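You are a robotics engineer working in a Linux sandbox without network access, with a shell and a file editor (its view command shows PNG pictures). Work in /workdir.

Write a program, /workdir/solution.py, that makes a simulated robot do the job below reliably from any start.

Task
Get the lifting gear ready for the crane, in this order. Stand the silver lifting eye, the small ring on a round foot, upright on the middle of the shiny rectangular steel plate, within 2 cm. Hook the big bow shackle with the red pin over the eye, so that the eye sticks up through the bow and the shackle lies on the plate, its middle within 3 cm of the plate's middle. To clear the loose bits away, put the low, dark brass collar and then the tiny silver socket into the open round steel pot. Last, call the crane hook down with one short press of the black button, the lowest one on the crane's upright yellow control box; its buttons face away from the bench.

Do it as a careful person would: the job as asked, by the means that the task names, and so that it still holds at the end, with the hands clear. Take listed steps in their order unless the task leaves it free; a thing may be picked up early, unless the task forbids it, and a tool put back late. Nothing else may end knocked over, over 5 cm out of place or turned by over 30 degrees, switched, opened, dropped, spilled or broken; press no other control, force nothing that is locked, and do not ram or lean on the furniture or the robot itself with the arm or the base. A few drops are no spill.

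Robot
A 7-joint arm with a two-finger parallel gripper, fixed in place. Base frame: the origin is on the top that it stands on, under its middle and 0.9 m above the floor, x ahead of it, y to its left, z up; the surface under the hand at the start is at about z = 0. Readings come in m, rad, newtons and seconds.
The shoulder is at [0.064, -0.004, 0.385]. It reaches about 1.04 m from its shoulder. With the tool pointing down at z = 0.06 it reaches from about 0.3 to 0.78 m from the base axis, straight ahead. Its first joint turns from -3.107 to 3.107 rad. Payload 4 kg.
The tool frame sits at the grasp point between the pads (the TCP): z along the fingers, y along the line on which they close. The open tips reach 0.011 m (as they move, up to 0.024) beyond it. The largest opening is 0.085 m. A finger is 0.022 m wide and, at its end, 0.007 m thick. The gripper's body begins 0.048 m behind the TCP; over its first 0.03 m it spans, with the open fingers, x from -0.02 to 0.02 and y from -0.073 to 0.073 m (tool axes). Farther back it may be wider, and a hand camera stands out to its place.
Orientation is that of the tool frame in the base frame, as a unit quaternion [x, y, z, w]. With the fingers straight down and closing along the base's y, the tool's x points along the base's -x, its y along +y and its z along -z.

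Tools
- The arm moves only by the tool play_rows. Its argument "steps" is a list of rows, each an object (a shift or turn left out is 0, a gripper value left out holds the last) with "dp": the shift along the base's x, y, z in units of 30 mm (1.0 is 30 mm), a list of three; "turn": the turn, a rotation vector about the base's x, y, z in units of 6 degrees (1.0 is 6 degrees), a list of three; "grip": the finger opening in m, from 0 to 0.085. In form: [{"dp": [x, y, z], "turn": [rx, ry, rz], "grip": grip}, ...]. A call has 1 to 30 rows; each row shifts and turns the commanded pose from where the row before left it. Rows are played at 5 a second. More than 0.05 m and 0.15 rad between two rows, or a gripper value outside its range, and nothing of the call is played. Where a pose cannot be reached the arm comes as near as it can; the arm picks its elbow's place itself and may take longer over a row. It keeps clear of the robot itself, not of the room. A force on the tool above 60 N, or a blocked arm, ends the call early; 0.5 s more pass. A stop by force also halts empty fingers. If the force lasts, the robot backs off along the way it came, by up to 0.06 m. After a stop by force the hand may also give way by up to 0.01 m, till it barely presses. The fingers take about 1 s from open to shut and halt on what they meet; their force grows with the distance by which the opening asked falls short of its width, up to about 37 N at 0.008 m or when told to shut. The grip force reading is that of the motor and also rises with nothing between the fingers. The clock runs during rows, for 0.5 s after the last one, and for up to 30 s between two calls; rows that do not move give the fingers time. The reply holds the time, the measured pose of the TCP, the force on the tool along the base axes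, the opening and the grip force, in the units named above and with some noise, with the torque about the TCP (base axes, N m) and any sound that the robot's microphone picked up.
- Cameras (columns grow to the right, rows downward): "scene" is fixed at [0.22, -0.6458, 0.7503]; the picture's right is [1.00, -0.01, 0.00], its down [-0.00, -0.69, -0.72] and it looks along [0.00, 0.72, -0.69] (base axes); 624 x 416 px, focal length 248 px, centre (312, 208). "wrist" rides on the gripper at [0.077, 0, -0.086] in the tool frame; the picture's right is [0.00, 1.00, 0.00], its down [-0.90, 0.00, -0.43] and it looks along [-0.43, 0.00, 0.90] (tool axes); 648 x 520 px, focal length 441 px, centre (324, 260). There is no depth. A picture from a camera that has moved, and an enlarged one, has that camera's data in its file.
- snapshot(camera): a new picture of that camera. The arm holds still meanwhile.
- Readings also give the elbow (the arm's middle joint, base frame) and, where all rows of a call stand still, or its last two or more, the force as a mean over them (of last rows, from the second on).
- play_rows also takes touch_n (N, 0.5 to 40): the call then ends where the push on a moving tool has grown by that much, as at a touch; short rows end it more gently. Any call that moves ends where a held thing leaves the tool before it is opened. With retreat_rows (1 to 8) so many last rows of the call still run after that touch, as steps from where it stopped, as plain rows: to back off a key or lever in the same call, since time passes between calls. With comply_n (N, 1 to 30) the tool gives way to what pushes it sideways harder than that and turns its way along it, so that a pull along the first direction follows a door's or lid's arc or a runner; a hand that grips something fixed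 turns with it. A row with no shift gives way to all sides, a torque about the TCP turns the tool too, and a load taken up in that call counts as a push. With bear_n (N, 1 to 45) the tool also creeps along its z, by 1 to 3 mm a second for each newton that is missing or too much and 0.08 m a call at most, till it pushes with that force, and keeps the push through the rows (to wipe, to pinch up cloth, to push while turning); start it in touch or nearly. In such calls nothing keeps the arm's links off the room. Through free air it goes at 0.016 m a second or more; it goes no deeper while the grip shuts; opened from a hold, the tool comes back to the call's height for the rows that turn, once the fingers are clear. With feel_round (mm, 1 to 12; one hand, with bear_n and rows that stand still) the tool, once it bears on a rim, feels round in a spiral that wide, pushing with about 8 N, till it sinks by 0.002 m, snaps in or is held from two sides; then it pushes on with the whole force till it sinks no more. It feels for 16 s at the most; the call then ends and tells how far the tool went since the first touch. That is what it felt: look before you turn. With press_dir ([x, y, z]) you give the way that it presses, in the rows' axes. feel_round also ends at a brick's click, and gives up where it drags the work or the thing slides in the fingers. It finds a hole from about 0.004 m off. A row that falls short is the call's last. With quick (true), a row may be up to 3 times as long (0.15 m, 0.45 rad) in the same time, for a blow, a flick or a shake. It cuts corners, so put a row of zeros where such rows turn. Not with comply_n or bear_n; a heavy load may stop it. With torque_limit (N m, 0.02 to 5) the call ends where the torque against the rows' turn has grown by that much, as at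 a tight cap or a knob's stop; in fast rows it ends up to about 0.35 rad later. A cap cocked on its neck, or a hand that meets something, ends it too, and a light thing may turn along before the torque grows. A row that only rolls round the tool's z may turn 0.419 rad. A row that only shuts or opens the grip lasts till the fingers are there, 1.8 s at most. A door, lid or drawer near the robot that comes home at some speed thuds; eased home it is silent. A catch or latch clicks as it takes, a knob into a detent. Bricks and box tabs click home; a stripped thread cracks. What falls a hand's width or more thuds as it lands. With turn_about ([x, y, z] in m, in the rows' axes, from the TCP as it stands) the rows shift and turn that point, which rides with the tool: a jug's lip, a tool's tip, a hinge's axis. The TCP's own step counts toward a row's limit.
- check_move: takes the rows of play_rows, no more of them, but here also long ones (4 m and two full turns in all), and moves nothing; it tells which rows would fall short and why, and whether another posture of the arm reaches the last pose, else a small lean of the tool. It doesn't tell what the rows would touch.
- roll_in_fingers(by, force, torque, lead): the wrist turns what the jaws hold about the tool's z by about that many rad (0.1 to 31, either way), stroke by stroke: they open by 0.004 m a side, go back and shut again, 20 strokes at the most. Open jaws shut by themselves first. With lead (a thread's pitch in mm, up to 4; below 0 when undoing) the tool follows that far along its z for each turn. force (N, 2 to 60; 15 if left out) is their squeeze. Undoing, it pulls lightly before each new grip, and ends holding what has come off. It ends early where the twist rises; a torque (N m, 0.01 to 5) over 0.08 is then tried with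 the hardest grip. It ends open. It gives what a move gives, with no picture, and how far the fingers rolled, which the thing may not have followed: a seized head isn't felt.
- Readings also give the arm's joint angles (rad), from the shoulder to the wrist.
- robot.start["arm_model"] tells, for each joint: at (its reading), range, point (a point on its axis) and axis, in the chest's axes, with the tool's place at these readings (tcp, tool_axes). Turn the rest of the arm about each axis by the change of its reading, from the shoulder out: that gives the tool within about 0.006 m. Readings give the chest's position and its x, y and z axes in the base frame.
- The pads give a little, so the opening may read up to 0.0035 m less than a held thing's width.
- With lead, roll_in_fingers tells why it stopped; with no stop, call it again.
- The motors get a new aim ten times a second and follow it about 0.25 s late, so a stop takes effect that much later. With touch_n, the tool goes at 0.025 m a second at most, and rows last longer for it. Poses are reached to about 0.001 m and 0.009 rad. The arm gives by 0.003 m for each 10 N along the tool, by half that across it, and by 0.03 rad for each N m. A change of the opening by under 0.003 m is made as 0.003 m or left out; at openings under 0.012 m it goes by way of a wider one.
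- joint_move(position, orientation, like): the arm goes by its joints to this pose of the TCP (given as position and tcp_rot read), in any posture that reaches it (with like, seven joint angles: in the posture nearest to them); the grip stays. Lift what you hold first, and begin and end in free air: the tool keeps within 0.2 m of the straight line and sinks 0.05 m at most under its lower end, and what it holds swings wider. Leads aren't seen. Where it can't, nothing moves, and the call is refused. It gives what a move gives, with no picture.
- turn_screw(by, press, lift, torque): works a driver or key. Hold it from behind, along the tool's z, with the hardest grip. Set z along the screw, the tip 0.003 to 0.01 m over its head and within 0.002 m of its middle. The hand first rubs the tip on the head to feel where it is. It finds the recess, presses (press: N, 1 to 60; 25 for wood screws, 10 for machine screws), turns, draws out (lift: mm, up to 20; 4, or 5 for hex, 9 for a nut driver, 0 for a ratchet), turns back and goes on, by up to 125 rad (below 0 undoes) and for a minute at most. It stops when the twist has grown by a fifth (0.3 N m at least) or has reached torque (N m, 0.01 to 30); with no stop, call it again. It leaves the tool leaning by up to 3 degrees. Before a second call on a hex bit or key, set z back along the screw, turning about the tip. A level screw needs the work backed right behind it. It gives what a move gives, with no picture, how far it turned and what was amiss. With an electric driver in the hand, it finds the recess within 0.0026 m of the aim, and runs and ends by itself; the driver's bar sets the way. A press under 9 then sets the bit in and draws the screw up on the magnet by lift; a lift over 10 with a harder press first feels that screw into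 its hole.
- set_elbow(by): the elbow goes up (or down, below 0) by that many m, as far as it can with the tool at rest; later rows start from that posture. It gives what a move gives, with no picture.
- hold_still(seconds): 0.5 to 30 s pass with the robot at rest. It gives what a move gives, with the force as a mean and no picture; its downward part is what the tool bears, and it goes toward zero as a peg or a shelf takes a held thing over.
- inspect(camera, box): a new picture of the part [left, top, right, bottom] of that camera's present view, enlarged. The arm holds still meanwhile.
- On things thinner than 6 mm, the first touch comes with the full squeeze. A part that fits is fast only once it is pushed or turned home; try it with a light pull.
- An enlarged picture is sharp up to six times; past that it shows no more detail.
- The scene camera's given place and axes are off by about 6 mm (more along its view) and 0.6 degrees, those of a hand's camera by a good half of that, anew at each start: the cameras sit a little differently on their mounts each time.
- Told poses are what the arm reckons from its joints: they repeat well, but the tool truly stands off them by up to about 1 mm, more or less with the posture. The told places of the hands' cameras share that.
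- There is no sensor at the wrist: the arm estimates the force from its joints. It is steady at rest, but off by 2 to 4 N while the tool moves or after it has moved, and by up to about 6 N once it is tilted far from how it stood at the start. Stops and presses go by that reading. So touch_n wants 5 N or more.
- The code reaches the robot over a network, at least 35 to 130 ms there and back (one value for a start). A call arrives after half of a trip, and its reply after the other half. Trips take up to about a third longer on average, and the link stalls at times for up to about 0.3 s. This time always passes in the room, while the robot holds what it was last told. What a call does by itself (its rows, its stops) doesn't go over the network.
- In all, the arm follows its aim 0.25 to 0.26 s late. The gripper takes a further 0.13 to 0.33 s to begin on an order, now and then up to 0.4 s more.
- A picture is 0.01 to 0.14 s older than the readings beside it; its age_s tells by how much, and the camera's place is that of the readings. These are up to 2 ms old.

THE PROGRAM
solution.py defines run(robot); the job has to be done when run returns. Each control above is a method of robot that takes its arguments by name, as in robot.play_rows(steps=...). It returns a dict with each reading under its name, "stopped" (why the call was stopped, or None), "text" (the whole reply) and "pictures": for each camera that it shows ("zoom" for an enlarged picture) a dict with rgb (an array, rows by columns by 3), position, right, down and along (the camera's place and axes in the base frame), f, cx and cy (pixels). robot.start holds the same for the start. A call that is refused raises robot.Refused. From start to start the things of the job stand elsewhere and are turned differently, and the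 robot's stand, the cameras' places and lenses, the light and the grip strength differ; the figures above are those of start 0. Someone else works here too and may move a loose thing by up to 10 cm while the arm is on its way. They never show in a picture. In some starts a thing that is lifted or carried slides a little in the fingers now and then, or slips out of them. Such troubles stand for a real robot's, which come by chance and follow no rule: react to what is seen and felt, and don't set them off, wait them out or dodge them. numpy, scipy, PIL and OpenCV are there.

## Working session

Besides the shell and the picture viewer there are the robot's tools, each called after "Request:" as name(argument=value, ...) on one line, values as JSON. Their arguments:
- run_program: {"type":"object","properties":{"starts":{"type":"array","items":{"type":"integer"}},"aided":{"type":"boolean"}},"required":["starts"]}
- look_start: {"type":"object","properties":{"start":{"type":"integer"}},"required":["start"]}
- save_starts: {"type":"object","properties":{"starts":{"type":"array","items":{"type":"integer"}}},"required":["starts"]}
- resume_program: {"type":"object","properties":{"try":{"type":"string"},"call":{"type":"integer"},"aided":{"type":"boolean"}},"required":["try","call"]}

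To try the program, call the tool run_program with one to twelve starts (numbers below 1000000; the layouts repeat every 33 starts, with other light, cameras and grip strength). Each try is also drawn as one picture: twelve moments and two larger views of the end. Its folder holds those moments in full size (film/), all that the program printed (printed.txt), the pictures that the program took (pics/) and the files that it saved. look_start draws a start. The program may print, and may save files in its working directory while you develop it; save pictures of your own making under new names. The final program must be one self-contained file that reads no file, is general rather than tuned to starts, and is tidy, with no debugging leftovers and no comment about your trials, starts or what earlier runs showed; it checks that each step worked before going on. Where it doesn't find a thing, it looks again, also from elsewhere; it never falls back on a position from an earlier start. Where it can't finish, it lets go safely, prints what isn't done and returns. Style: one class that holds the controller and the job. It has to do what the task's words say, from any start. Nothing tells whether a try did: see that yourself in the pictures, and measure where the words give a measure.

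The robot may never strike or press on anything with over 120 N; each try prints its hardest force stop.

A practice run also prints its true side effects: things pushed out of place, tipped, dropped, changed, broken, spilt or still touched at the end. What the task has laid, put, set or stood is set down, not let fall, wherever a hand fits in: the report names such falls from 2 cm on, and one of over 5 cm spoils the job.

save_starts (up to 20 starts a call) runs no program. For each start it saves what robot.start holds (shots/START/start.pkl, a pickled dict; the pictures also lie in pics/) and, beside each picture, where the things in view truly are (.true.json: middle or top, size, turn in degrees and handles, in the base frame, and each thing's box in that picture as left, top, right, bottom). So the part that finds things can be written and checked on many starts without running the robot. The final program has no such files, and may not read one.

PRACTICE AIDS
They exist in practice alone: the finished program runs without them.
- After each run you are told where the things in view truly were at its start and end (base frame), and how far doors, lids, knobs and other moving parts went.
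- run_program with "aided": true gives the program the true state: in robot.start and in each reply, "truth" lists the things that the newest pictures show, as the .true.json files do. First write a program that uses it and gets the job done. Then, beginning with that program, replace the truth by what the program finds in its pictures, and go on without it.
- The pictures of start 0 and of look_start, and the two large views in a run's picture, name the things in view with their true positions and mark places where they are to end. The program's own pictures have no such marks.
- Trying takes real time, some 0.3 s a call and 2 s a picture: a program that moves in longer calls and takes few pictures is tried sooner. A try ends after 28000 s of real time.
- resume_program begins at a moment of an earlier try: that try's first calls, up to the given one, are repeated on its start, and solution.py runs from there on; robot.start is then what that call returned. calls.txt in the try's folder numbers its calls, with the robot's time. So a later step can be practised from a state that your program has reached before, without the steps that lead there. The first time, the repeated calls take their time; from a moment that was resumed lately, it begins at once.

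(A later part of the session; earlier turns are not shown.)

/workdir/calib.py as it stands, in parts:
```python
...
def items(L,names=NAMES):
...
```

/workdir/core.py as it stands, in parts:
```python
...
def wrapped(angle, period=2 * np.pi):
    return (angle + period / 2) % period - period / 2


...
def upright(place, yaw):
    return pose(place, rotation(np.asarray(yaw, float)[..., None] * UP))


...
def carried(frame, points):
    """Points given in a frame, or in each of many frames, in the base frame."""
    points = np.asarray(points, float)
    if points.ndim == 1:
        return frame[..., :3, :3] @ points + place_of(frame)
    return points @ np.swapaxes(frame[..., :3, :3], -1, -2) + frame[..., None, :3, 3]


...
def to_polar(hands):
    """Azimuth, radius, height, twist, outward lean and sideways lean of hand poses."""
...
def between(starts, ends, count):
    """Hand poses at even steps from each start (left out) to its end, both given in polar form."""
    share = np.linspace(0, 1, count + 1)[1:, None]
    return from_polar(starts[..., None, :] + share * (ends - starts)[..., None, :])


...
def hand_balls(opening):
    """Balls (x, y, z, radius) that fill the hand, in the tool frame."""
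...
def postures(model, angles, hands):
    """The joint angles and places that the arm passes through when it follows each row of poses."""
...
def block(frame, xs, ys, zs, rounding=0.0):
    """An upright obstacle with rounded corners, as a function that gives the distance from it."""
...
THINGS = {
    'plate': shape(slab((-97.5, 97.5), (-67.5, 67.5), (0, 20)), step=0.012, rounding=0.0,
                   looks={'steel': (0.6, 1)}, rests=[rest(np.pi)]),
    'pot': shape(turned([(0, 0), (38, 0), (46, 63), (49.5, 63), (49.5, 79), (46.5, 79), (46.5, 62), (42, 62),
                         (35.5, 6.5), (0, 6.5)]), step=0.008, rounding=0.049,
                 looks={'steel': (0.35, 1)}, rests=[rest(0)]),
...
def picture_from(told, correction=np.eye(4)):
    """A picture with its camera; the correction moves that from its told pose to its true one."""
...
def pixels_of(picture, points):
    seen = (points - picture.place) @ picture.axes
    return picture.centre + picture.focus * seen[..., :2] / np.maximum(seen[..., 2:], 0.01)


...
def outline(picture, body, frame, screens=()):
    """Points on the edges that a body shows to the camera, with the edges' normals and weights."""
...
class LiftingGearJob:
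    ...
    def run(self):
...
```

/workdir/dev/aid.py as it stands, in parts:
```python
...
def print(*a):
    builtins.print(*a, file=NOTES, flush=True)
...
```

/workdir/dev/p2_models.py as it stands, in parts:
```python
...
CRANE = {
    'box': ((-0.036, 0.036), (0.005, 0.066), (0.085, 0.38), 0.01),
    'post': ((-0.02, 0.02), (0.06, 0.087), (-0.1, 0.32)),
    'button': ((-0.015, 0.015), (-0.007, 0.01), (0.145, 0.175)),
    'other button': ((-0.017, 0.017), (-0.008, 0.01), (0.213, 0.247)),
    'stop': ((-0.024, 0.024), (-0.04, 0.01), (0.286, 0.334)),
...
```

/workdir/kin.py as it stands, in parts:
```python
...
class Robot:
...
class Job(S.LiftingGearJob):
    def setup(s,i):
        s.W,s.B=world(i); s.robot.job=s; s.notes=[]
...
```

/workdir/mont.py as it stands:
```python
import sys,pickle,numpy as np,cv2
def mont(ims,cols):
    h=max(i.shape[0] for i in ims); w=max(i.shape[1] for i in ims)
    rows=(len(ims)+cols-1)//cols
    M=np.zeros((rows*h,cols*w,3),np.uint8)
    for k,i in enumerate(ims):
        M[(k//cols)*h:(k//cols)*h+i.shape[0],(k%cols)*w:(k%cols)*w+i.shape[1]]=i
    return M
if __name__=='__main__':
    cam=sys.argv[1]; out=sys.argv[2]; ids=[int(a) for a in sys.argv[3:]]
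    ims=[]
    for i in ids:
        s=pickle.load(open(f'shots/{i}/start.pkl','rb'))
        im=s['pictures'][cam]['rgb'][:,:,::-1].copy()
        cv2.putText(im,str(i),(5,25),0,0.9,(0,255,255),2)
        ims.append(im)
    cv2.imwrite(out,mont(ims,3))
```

View /workdir/runs/014_start1/film.png

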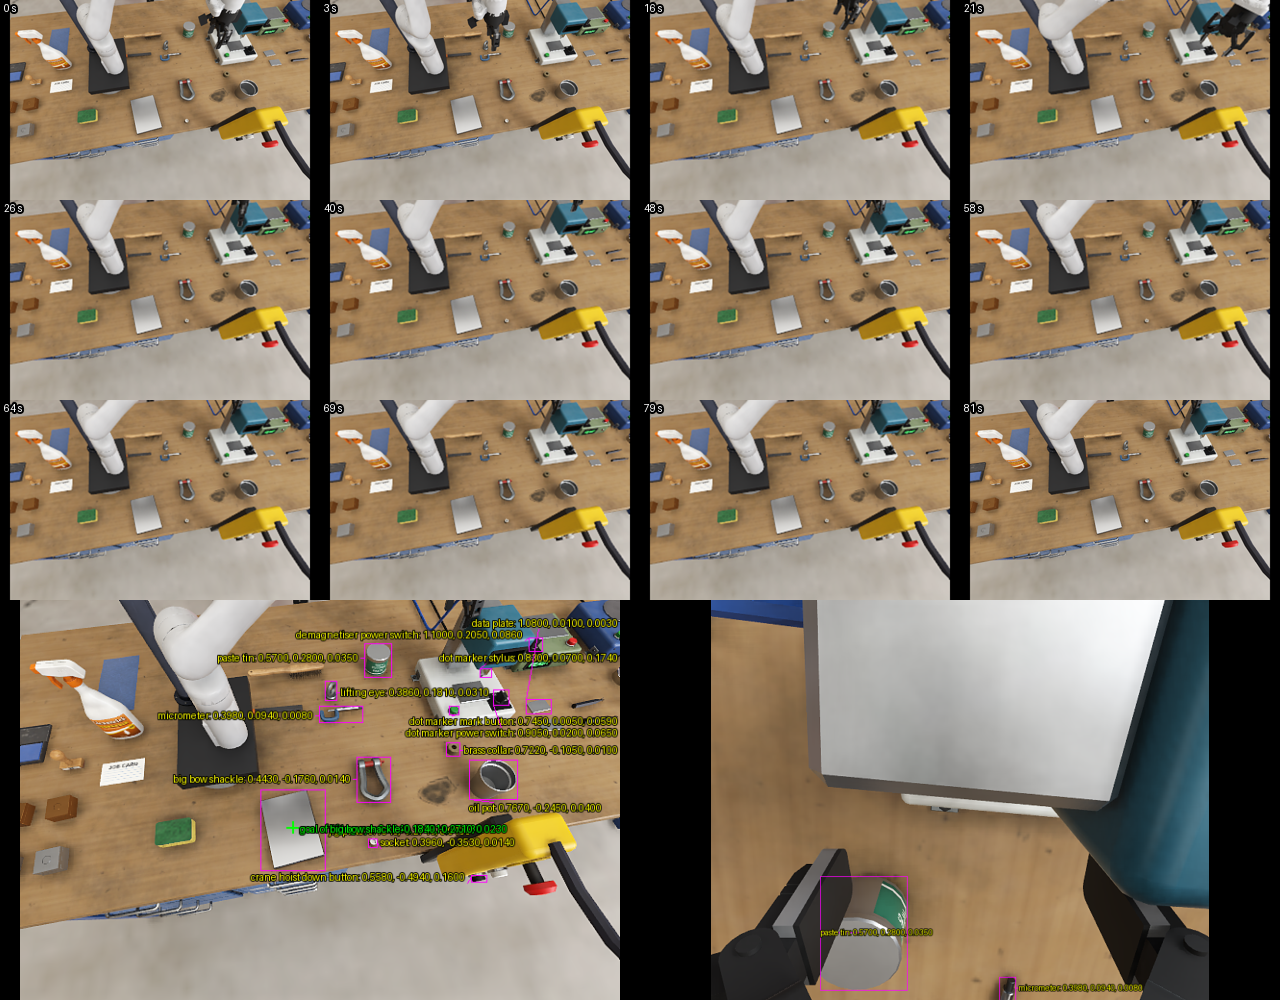

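```bash
cd /workdir; cat > rl.py <<'EOF'
"""Helpers to load a logged run."""
import pickle,glob,numpy as np,cv2,os
import core as S
from mont import mont
def load(d):
    d=glob.glob(f'runs/{d}*')[0] if not os.path.isdir(d) else d
    calls=pickle.load(open(d+'/log.pkl','rb')); return d,calls
def told(d,calls,i,cam=None):
    name,k,r,st=calls[i]; cam=cam or list(r['pictures'])[0]
    p=dict(r['pictures'][cam]); p['rgb']=cv2.imread(f'{d}/pics/{i:03d}_{cam}.png')[:,:,::-1].copy(); return p
def pic(d,calls,i):
    name,k,r,st=calls[i]; t=told(d,calls,i)
    corr=st['hand']@st['camera_error']@np.linalg.inv(st['hand']) if k['camera']=='wrist' else np.eye(4)
    p=S.picture_from(t,corr); p.rgb=t['rgb']; p.camera=k['camera']; return p
def draw(im,p,body,frame,col=(0,0,255)):
    pts,_,_=S.outline(p,body,frame)
    for q in S.pixels_of(p,S.carried(frame,pts)): cv2.circle(im,(int(round(q[0])),int(round(q[1]))),1,col,-1)
def show(d,calls,ids,cols=3,scale=1,things=True,out='view/m.png'):
    ims=[]
    for i in ids:
        p=pic(d,calls,i); im=p.rgb[:,:,::-1].copy(); st=calls[min(i+1,len(calls)-1)][3] or calls[i][3]
        if things:
            for n,f in st['things'].items(): draw(im,p,S.THINGS[n],f)
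            if st['held']: draw(im,p,S.THINGS[st['held']['name']],st['hand']@st['held']['frame'],(0,255,0))
            if st['box'] is not None: draw(im,p,S.BOX,st['box'],(255,0,0))
        cv2.putText(im,str(i),(5,25),0,0.8,(0,255,255),2); ims.append(cv2.resize(im,None,fx=scale,fy=scale,interpolation=cv2.INTER_AREA))
    cv2.imwrite(out,mont(ims,cols))
if __name__=='__main__':
    import sys
    d,c=load(sys.argv[1]); ids=[int(a) for a in sys.argv[2:] if a.isdigit()]
    show(d,c,ids,cols=min(len(ids),3) if len(ids)!=4 else 2,scale=1 if len(ids)<=4 else 0.7,things='raw' not in sys.argv)
EOF
python rl.py 014 4 9 11 18 24 29; python -c "
from rl import *
d,c=load('014')
for i in (23,25,26,28,30,33,38,40,42): print(i,c[i][2]['position'],c[i][2]['stopped'])"
```

```text
23 [0.7541, 0.0768, 0.2545] None
25 [0.7116, 0.0914, 0.3309] None
26 [0.736, 0.0886, 0.3438] None
28 [0.8083, -0.139, 0.3431] None
30 [0.8543, 0.0615, 0.2579] None
33 [0.7608, 0.081, 0.3266] None
38 [0.7565, 0.172, 0.2337] None
40 [0.75, 0.1877, 0.2252] stopped in row 4: the arm was blocked (hand on something outside); the commanded pose is now the measured one
42 [0.7481, 0.197, 0.2257] stopped in row 5: the arm was blocked (hand on something outside); the commanded pose is now the measured one[ WARN:0@0.263] global loadsave.cpp:275 findDecoder imread_('runs/014_start1/pics/009_wrist.png'): can't open/read file: check file path/integrity
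Traceback (most recent call last):
  File "/workdir/rl.py", line 31, in <module>
    show(d,c,ids,cols=min(len(ids),3) if len(ids)!=4 else 2,scale=1 if len(ids)<=4 else 0.7,things='raw' not in sys.argv)
    ~~~~^^^^^^^^^^^^^^^^^^^^^^^^^^^^^^^^^^^^^^^^^^^^^^^^^^^^^^^^^^^^^^^^^^^^^^^^^^^^^^^^^^^^^^^^^^^^^^^^^^^^^^^^^^^^^^^^^
  File "/workdir/rl.py", line 21, in show
    p=pic(d,calls,i); im=p.rgb[:,:,::-1].copy(); st=calls[min(i+1,len(calls)-1)][3] or calls[i][3]
  File "/workdir/rl.py", line 12, in pic
    name,k,r,st=calls[i]; t=told(d,calls,i)
                            ~~~~^^^^^^^^^^^
  File "/workdir/rl.py", line 10, in told
    p=dict(r['pictures'][cam]); p['rgb']=cv2.imread(f'{d}/pics/{i:03d}_{cam}.png')[:,:,::-1].copy(); return p
                                         ~~~~~~~~~~~~~~~~~~~~~~~~~~~~~~~~~~~~~~~~~^^^^^^^^^^
TypeError: 'NoneType' object is not subscriptable
```

View /workdir/view/m.png

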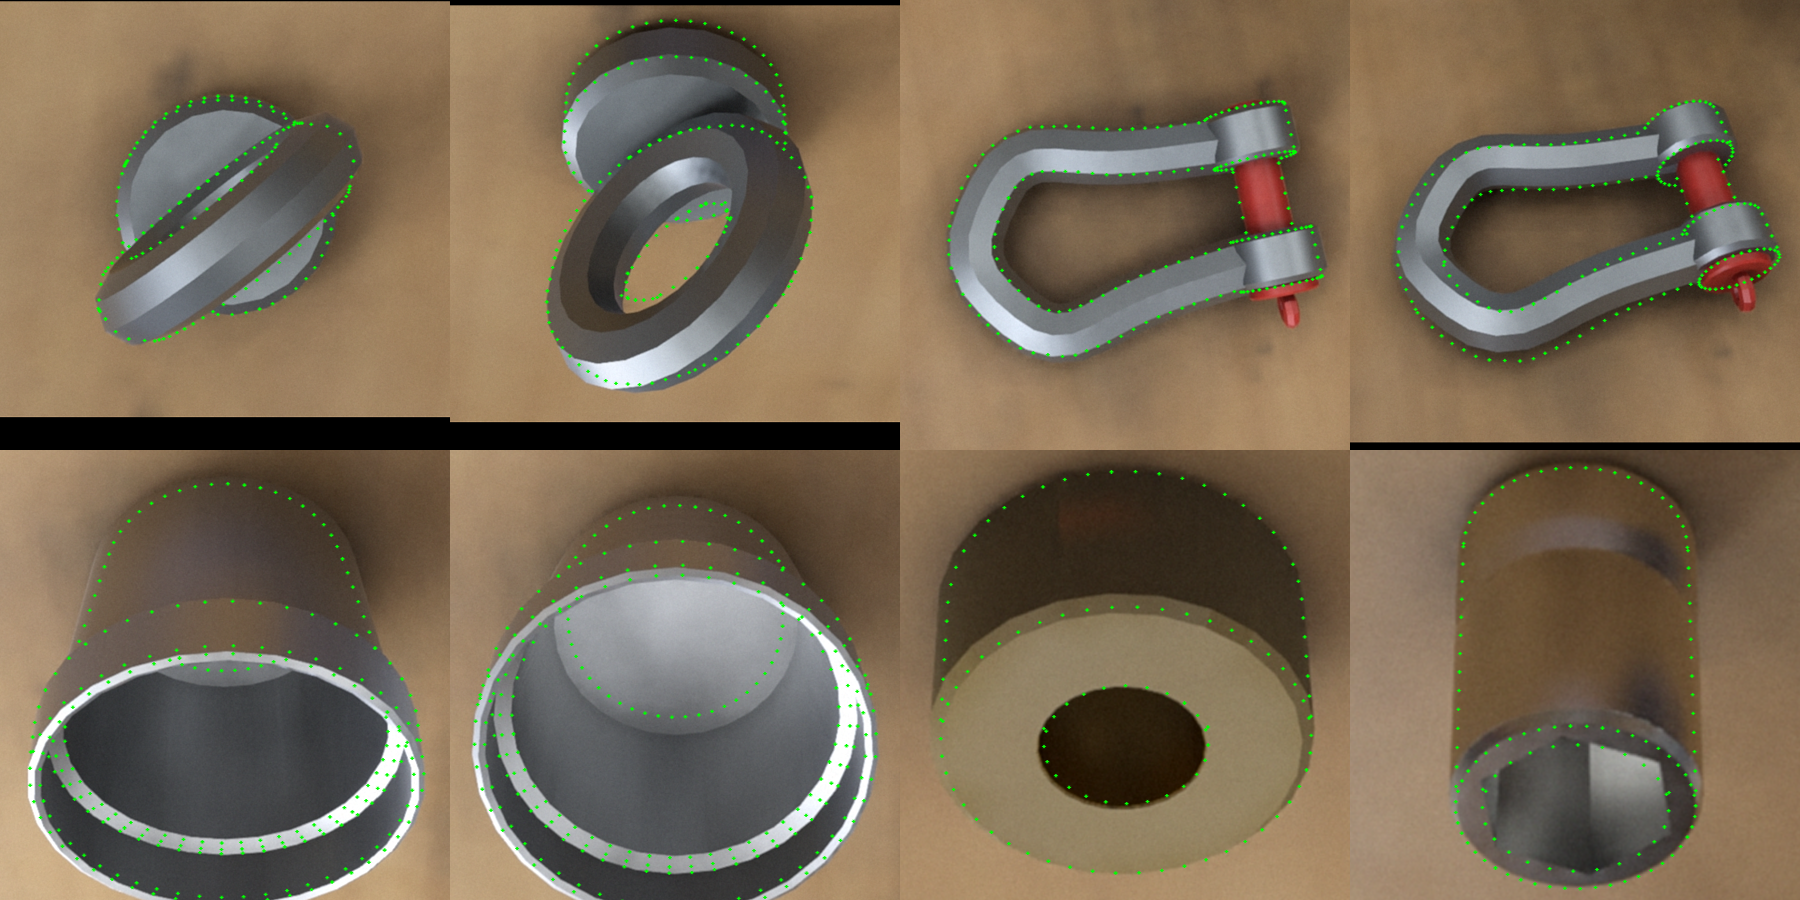

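```bash
cd /workdir; ls runs/014_start1/pics/*.png | xargs -n1 basename | tr '\n' ' '; grep -E 'snapshot|inspect' runs/014_start1/calls.txt | awk '{printf "%s ",$1}'; cat runs/014_start1/pics/002_*.json | head -c 600
```

```text
000_scene.png 000_wrist.png 002_wrist.png 004_scene.png 005_zoom.png 007_wrist.png 010_wrist.png 012_wrist.png 013_zoom.png 014_zoom.png 015_zoom.png 016_zoom.png 018_zoom.png 019_zoom.png 020_zoom.png 022_wrist.png 023_zoom.png 025_zoom.png 028_wrist.png 031_wrist.png 034_wrist.png 036_wrist.png 037_zoom.png 041_wrist.png 043_wrist.png 046_wrist.png 2 4 5 7 9 11 12 13 14 15 16 17 18 20 21 22 24 27 29 31 32 35 37 39 {"position": [0.4606, -0.0769, 0.385], "right": [-0.0011, 1.0, -0.0007], "down": [0.9027, 0.0013, 0.4304], "along": [0.4304, -0.0002, -0.9027], "f": 440.9, "cx": 324.0, "cy": 260.0, "age_s": 0.11}
```

```bash
cd /workdir; python - <<'EOF'
s=open('rl.py').read()
s=s.replace("""    p=dict(r['pictures'][cam]); p['rgb']=cv2.imread(f'{d}/pics/{i:03d}_{cam}.png')[:,:,::-1].copy(); return p""","""    files=[f for f in sorted(glob.glob(f'{d}/pics/*.png')) if '/000_' not in f]; ids=[j for j,c in enumerate(calls) if j and c[2] and c[2]['pictures']]
    p=dict(r['pictures'][cam]); p['rgb']=cv2.imread(files[ids.index(i)] if i else f'{d}/pics/000_{cam}.png')[:,:,::-1].copy(); return p""")
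open('rl.py','w').write(s)
EOF
python rl.py 014 4 9 11 18 24 29
```

```text
(no output)
```

View /workdir/view/m.png

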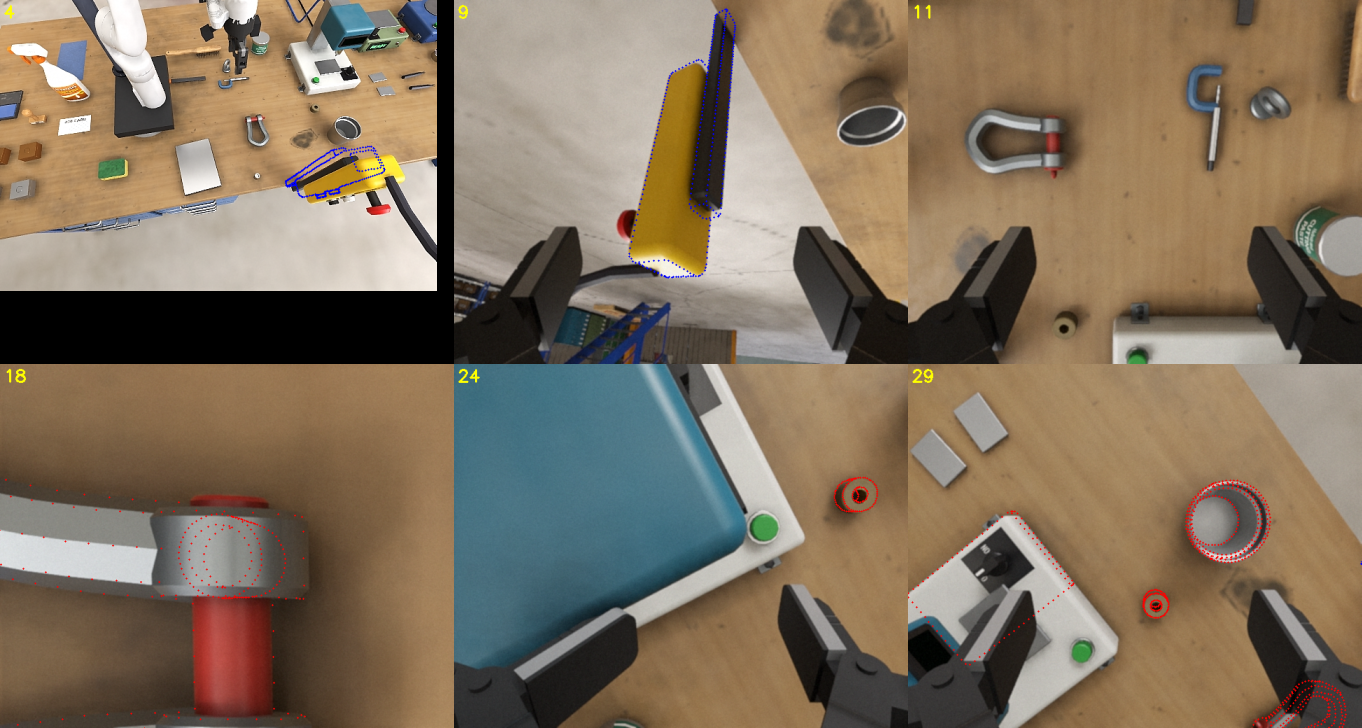

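```bash
cd /workdir; cat > t8.py <<'EOF'
import pickle,numpy as np,cv2,core as S,boxtruth as B
from mont import mont
ims=[]
for i in (0,3,5,7,9,12,14,20,27):
    s=pickle.load(open(f'shots/{i}/start.pkl','rb')); t=s['pictures']['scene']; p=S.picture_from(t); o,a=B.box(i); F=S.upright(o,a)
    im=cv2.resize(t['rgb'][:,:,::-1].copy(),None,fx=3,fy=3,interpolation=cv2.INTER_CUBIC)
    for z,col in ((0.068,(0,255,0)),(0.27,(0,0,255)),(0.4,(255,0,0))):
        u,v=((0.15,0.39),(0.45,0.76)) if z<0.1 else ((0.2,0.34),(0.52,0.76))
        q=S.pixels_of(p,S.carried(F,[(u[0],v[0],z),(u[1],v[0],z),(u[1],v[1],z),(u[0],v[1],z)]))*3+1
        cv2.polylines(im,[q.astype(np.int32)],True,col,1)
    c=(S.pixels_of(p,S.carried(F,[0.27,0.6,0.2]))*3).astype(int); x=np.clip(c[0]-260,0,1872-520); y=np.clip(c[1]-200,0,1248-400)
    im=im[y:y+400,x:x+520].copy(); cv2.putText(im,str(i),(5,25),0,0.8,(0,255,255),2); ims.append(im)
cv2.imwrite('view/m.png',mont(ims,3))
EOF
python t8.py
```

```text
(no output)
```

View /workdir/view/m.png

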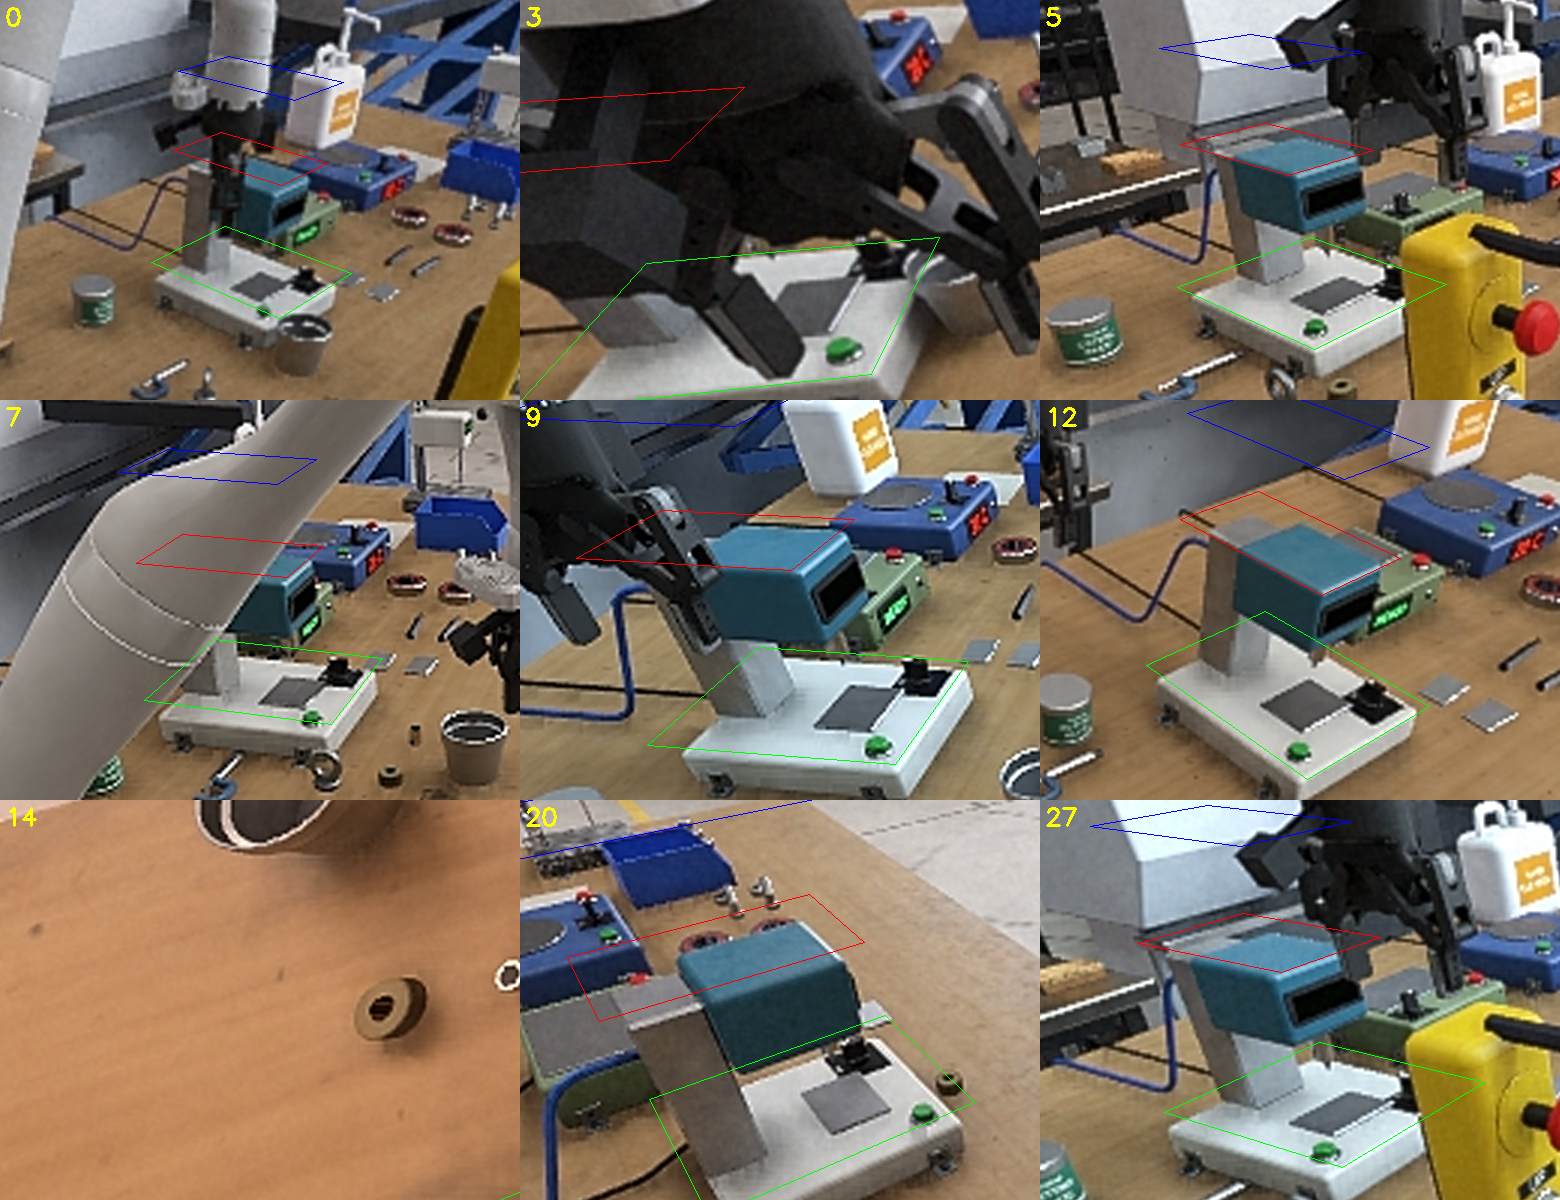

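```bash
cd /workdir; cat > t9.py <<'EOF'
from kin import *
rows=[]
for i in B.IDS:
    j=Job(Robot(i)); j.setup(i); j.box=j.B
    def rooms(H):
        a,p=S.postures(j.arm,np.array(j.reply['joint angles'])[None],H[None]); p=p[0]
        balls=S.hand_balls(S.OPEN); sh,el,wr=(p[...,k,None,:] for k in (1,3,5)); sha=np.array([[0],[.25],[.5],[.75]])
        pts=np.concatenate([S.carried(H,balls[:,:3]),el+sha*(wr-el),el+.7*sha[1:]*(sh-el)],-2); r=np.concatenate([balls[:,3],np.full(7,.06)])
        return {n:(S.block(j.box,*e)(pts)-r).min() for n,e in S.CRANE.items()}
    p0=S.to_polar(j.hand); r0=rooms(j.hand[None]); d=p0.copy(); d[1:3]=.3,.29; r1=rooms(S.between(p0,d,8))
    bp=S.to_polar(j.box)
    f=lambda r:' '.join('%s %.0f'%(n,v*1000) for n,v in r.items() if v<0.03)
    if f(r0) or f(r1): print(i,'hand',np.round(p0[:3],2),'box az %.2f r %.2f'%(bp[0],bp[1]),'| start:',f(r0),'| draw:',f(r1))
    rows.append(np.r_[p0[:3],bp[:2],S.wrapped(bp[0]-p0[0])])
rows=np.array(rows); print(np.round(np.percentile(rows,[0,10,50,90,100],axis=0),2))
EOF
python t9.py
```

```text
3 hand [-0.89  0.42  0.38] box az -0.78 r 0.70 | start: hook -7 | draw: hook 5
5 hand [-0.4   0.46  0.4 ] box az -0.64 r 0.49 | start: box 10 cable -9 hook -29 | draw: box 5 post 26 cable -1 hook -47
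6 hand [-1.15  0.43  0.36] box az -1.34 r 0.55 | start: box 16 cable 24 hook -41 | draw: box 17 cable 30 hook -36
7 hand [0.07 0.48 0.31] box az 0.17 r 0.69 | start: hook -70 | draw: hook -68
8 hand [-0.53  0.49  0.37] box az -0.73 r 0.67 | start: hook 22 | draw: 
13 hand [-1.4   0.36  0.3 ] box az -1.34 r 0.55 | start: hook -67 | draw: hook -66
14 hand [0.44 0.4  0.31] box az 0.38 r 0.51 | start: box 13 post 20 cable 2 hook -115 | draw: box 20 cable 15 hook -110
17 hand [0.34 0.47 0.4 ] box az -0.50 r 0.51 | start: hook 24 | draw: hook 17
20 hand [-0.26  0.46  0.37] box az -0.50 r 0.51 | start: box 7 cable 5 hook -46 | draw: box 6 post 25 cable 10 hook -41
21 hand [-0.89  0.47  0.35] box az -0.73 r 0.67 | start: hook -97 | draw: hook -80
27 hand [-0.25  0.49  0.36] box az -0.64 r 0.49 | start:  | draw: hook 16
28 hand [-0.84  0.49  0.36] box az -0.68 r 0.71 | start: hook -90 | draw: hook -75
990 hand [0.3  0.49 0.4 ] box az 0.17 r 0.69 | start: hook -2 | draw: hook 8
991 hand [-1.06  0.51  0.29] box az -0.78 r 0.70 | start: hook -59 | draw: hook -53
993 hand [-0.86  0.5   0.31] box az -0.78 r 0.70 | start: hook -63 | draw: hook -43
995 hand [0.14 0.44 0.36] box az -0.64 r 0.49 | start: hook 18 | draw: hook 18
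999 hand [-1.    0.51  0.32] box az -0.78 r 0.70 | start: hook -89 | draw: hook -79
1000 hand [-1.61  0.46  0.33] box az -1.34 r 0.55 | start: hook -69 | draw: hook -80
1004 hand [0.49 0.32 0.37] box az 0.38 r 0.51 | start: hook -69 | draw: hook -68
1006 hand [-1.62  0.46  0.31] box az -1.34 r 0.55 | start: hook -70 | draw: hook -79
1007 hand [-0.57  0.38  0.27] box az -0.50 r 0.51 | start: box 30 hook -90 | draw: hook -93
1010 hand [-0.52  0.32  0.27] box az -0.50 r 0.51 | start: hook -60 | draw: hook -59
1011 hand [-1.09  0.51  0.32] box az -0.73 r 0.67 | start: hook -34 | draw: hook -41
1014 hand [-0.89  0.5   0.33] box az -0.78 r 0.70 | start: hook -74 | draw: hook -54
1020 hand [0.63 0.45 0.4 ] box az 0.91 r 0.71 | start: hook -24 | draw: hook -13
1037 hand [0.8  0.47 0.32] box az 0.38 r 0.51 | start: hook 2 | draw: hook 5
1043 hand [-0.54  0.37  0.32] box az -0.50 r 0.51 | start: hook -84 | draw: hook -80
1062 hand [-1.01  0.44  0.34] box az -1.34 r 0.55 | start: hook 13 | draw: hook 17
[[-2.02  0.32  0.27 -1.5   0.49 -1.25]
 [-1.09  0.4   0.31 -1.34  0.51 -1.03]
 [-0.26  0.47  0.34 -0.73  0.69 -0.34]
 [ 0.8   0.5   0.39  0.34  0.71  0.26]
 [ 1.89  0.55  0.4   0.91  0.75  0.59]]
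```

```bash
cd /workdir; cat > t8.py <<'EOF'
import pickle,numpy as np,cv2,core as S,boxtruth as B
from mont import mont
C=[]
for i in B.IDS:
    s=pickle.load(open(f'shots/{i}/start.pkl','rb')); t=s['pictures']['scene']; p=S.picture_from(t); o,a=B.box(i); F=S.upright(o,a)
    P=S.carried(F,[-0.13,0.065,0.7]); q=S.pixels_of(p,P); d=(P-p.place)@p.axes[:,2]
    if d>0.05 and -40<q[0]<660 and -30<q[1]<416: C.append((q[1],i,p,F,t,d))
print([(i,round(y),round(d,2)) for y,i,_,_,_,d in C])
ims=[]
for y,i,p,F,t,d in sorted(C,key=lambda c:-c[0])[:6]:
    im=t['rgb'][:,:,::-1].copy()
    for z,col in ((0.6,(0,255,0)),(0.7,(0,0,255))):
        u,v=(-0.26,0),(0.01,0.12)
        q=S.pixels_of(p,S.carried(F,[(u[0],v[0],z),(u[1],v[0],z),(u[1],v[1],z),(u[0],v[1],z)]))
        cv2.polylines(im,[q.astype(np.int32)],True,col,1)
    cv2.putText(im,str(i),(5,25),0,0.8,(0,255,255),2); ims.append(im)
if ims: cv2.imwrite('view/m.png',mont(ims,2))
EOF
python t8.py
```

```text
[(0, 1, np.float64(0.55)), (4, 49, np.float64(0.49)), (5, -25, np.float64(0.37)), (6, -25, np.float64(0.84)), (7, 20, np.float64(0.78)), (8, 20, np.float64(0.21)), (11, 108, np.float64(0.72)), (12, 15, np.float64(0.24)), (13, 1, np.float64(0.75)), (18, 60, np.float64(0.31)), (25, 35, np.float64(0.36)), (26, 6, np.float64(0.07)), (30, -6, np.float64(0.7)), (32, 32, np.float64(0.76)), (990, 39, np.float64(0.65)), (994, -13, np.float64(0.51)), (996, 14, np.float64(0.7)), (997, 60, np.float64(0.68)), (998, 3, np.float64(0.21)), (999, 64, np.float64(0.7)), (1000, 28, np.float64(0.78)), (1001, -20, np.float64(0.53)), (1003, -24, np.float64(0.84)), (1009, 63, np.float64(0.77)), (1015, -16, np.float64(0.29)), (1016, 86, np.float64(1.05)), (1017, 65, np.float64(0.33)), (1020, 93, np.float64(0.93)), (1022, 146, np.float64(0.6)), (1030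, 68, np.float64(0.71)), (1062, -28, np.float64(0.61)), (1070, 156, np.float64(0.59))]
```

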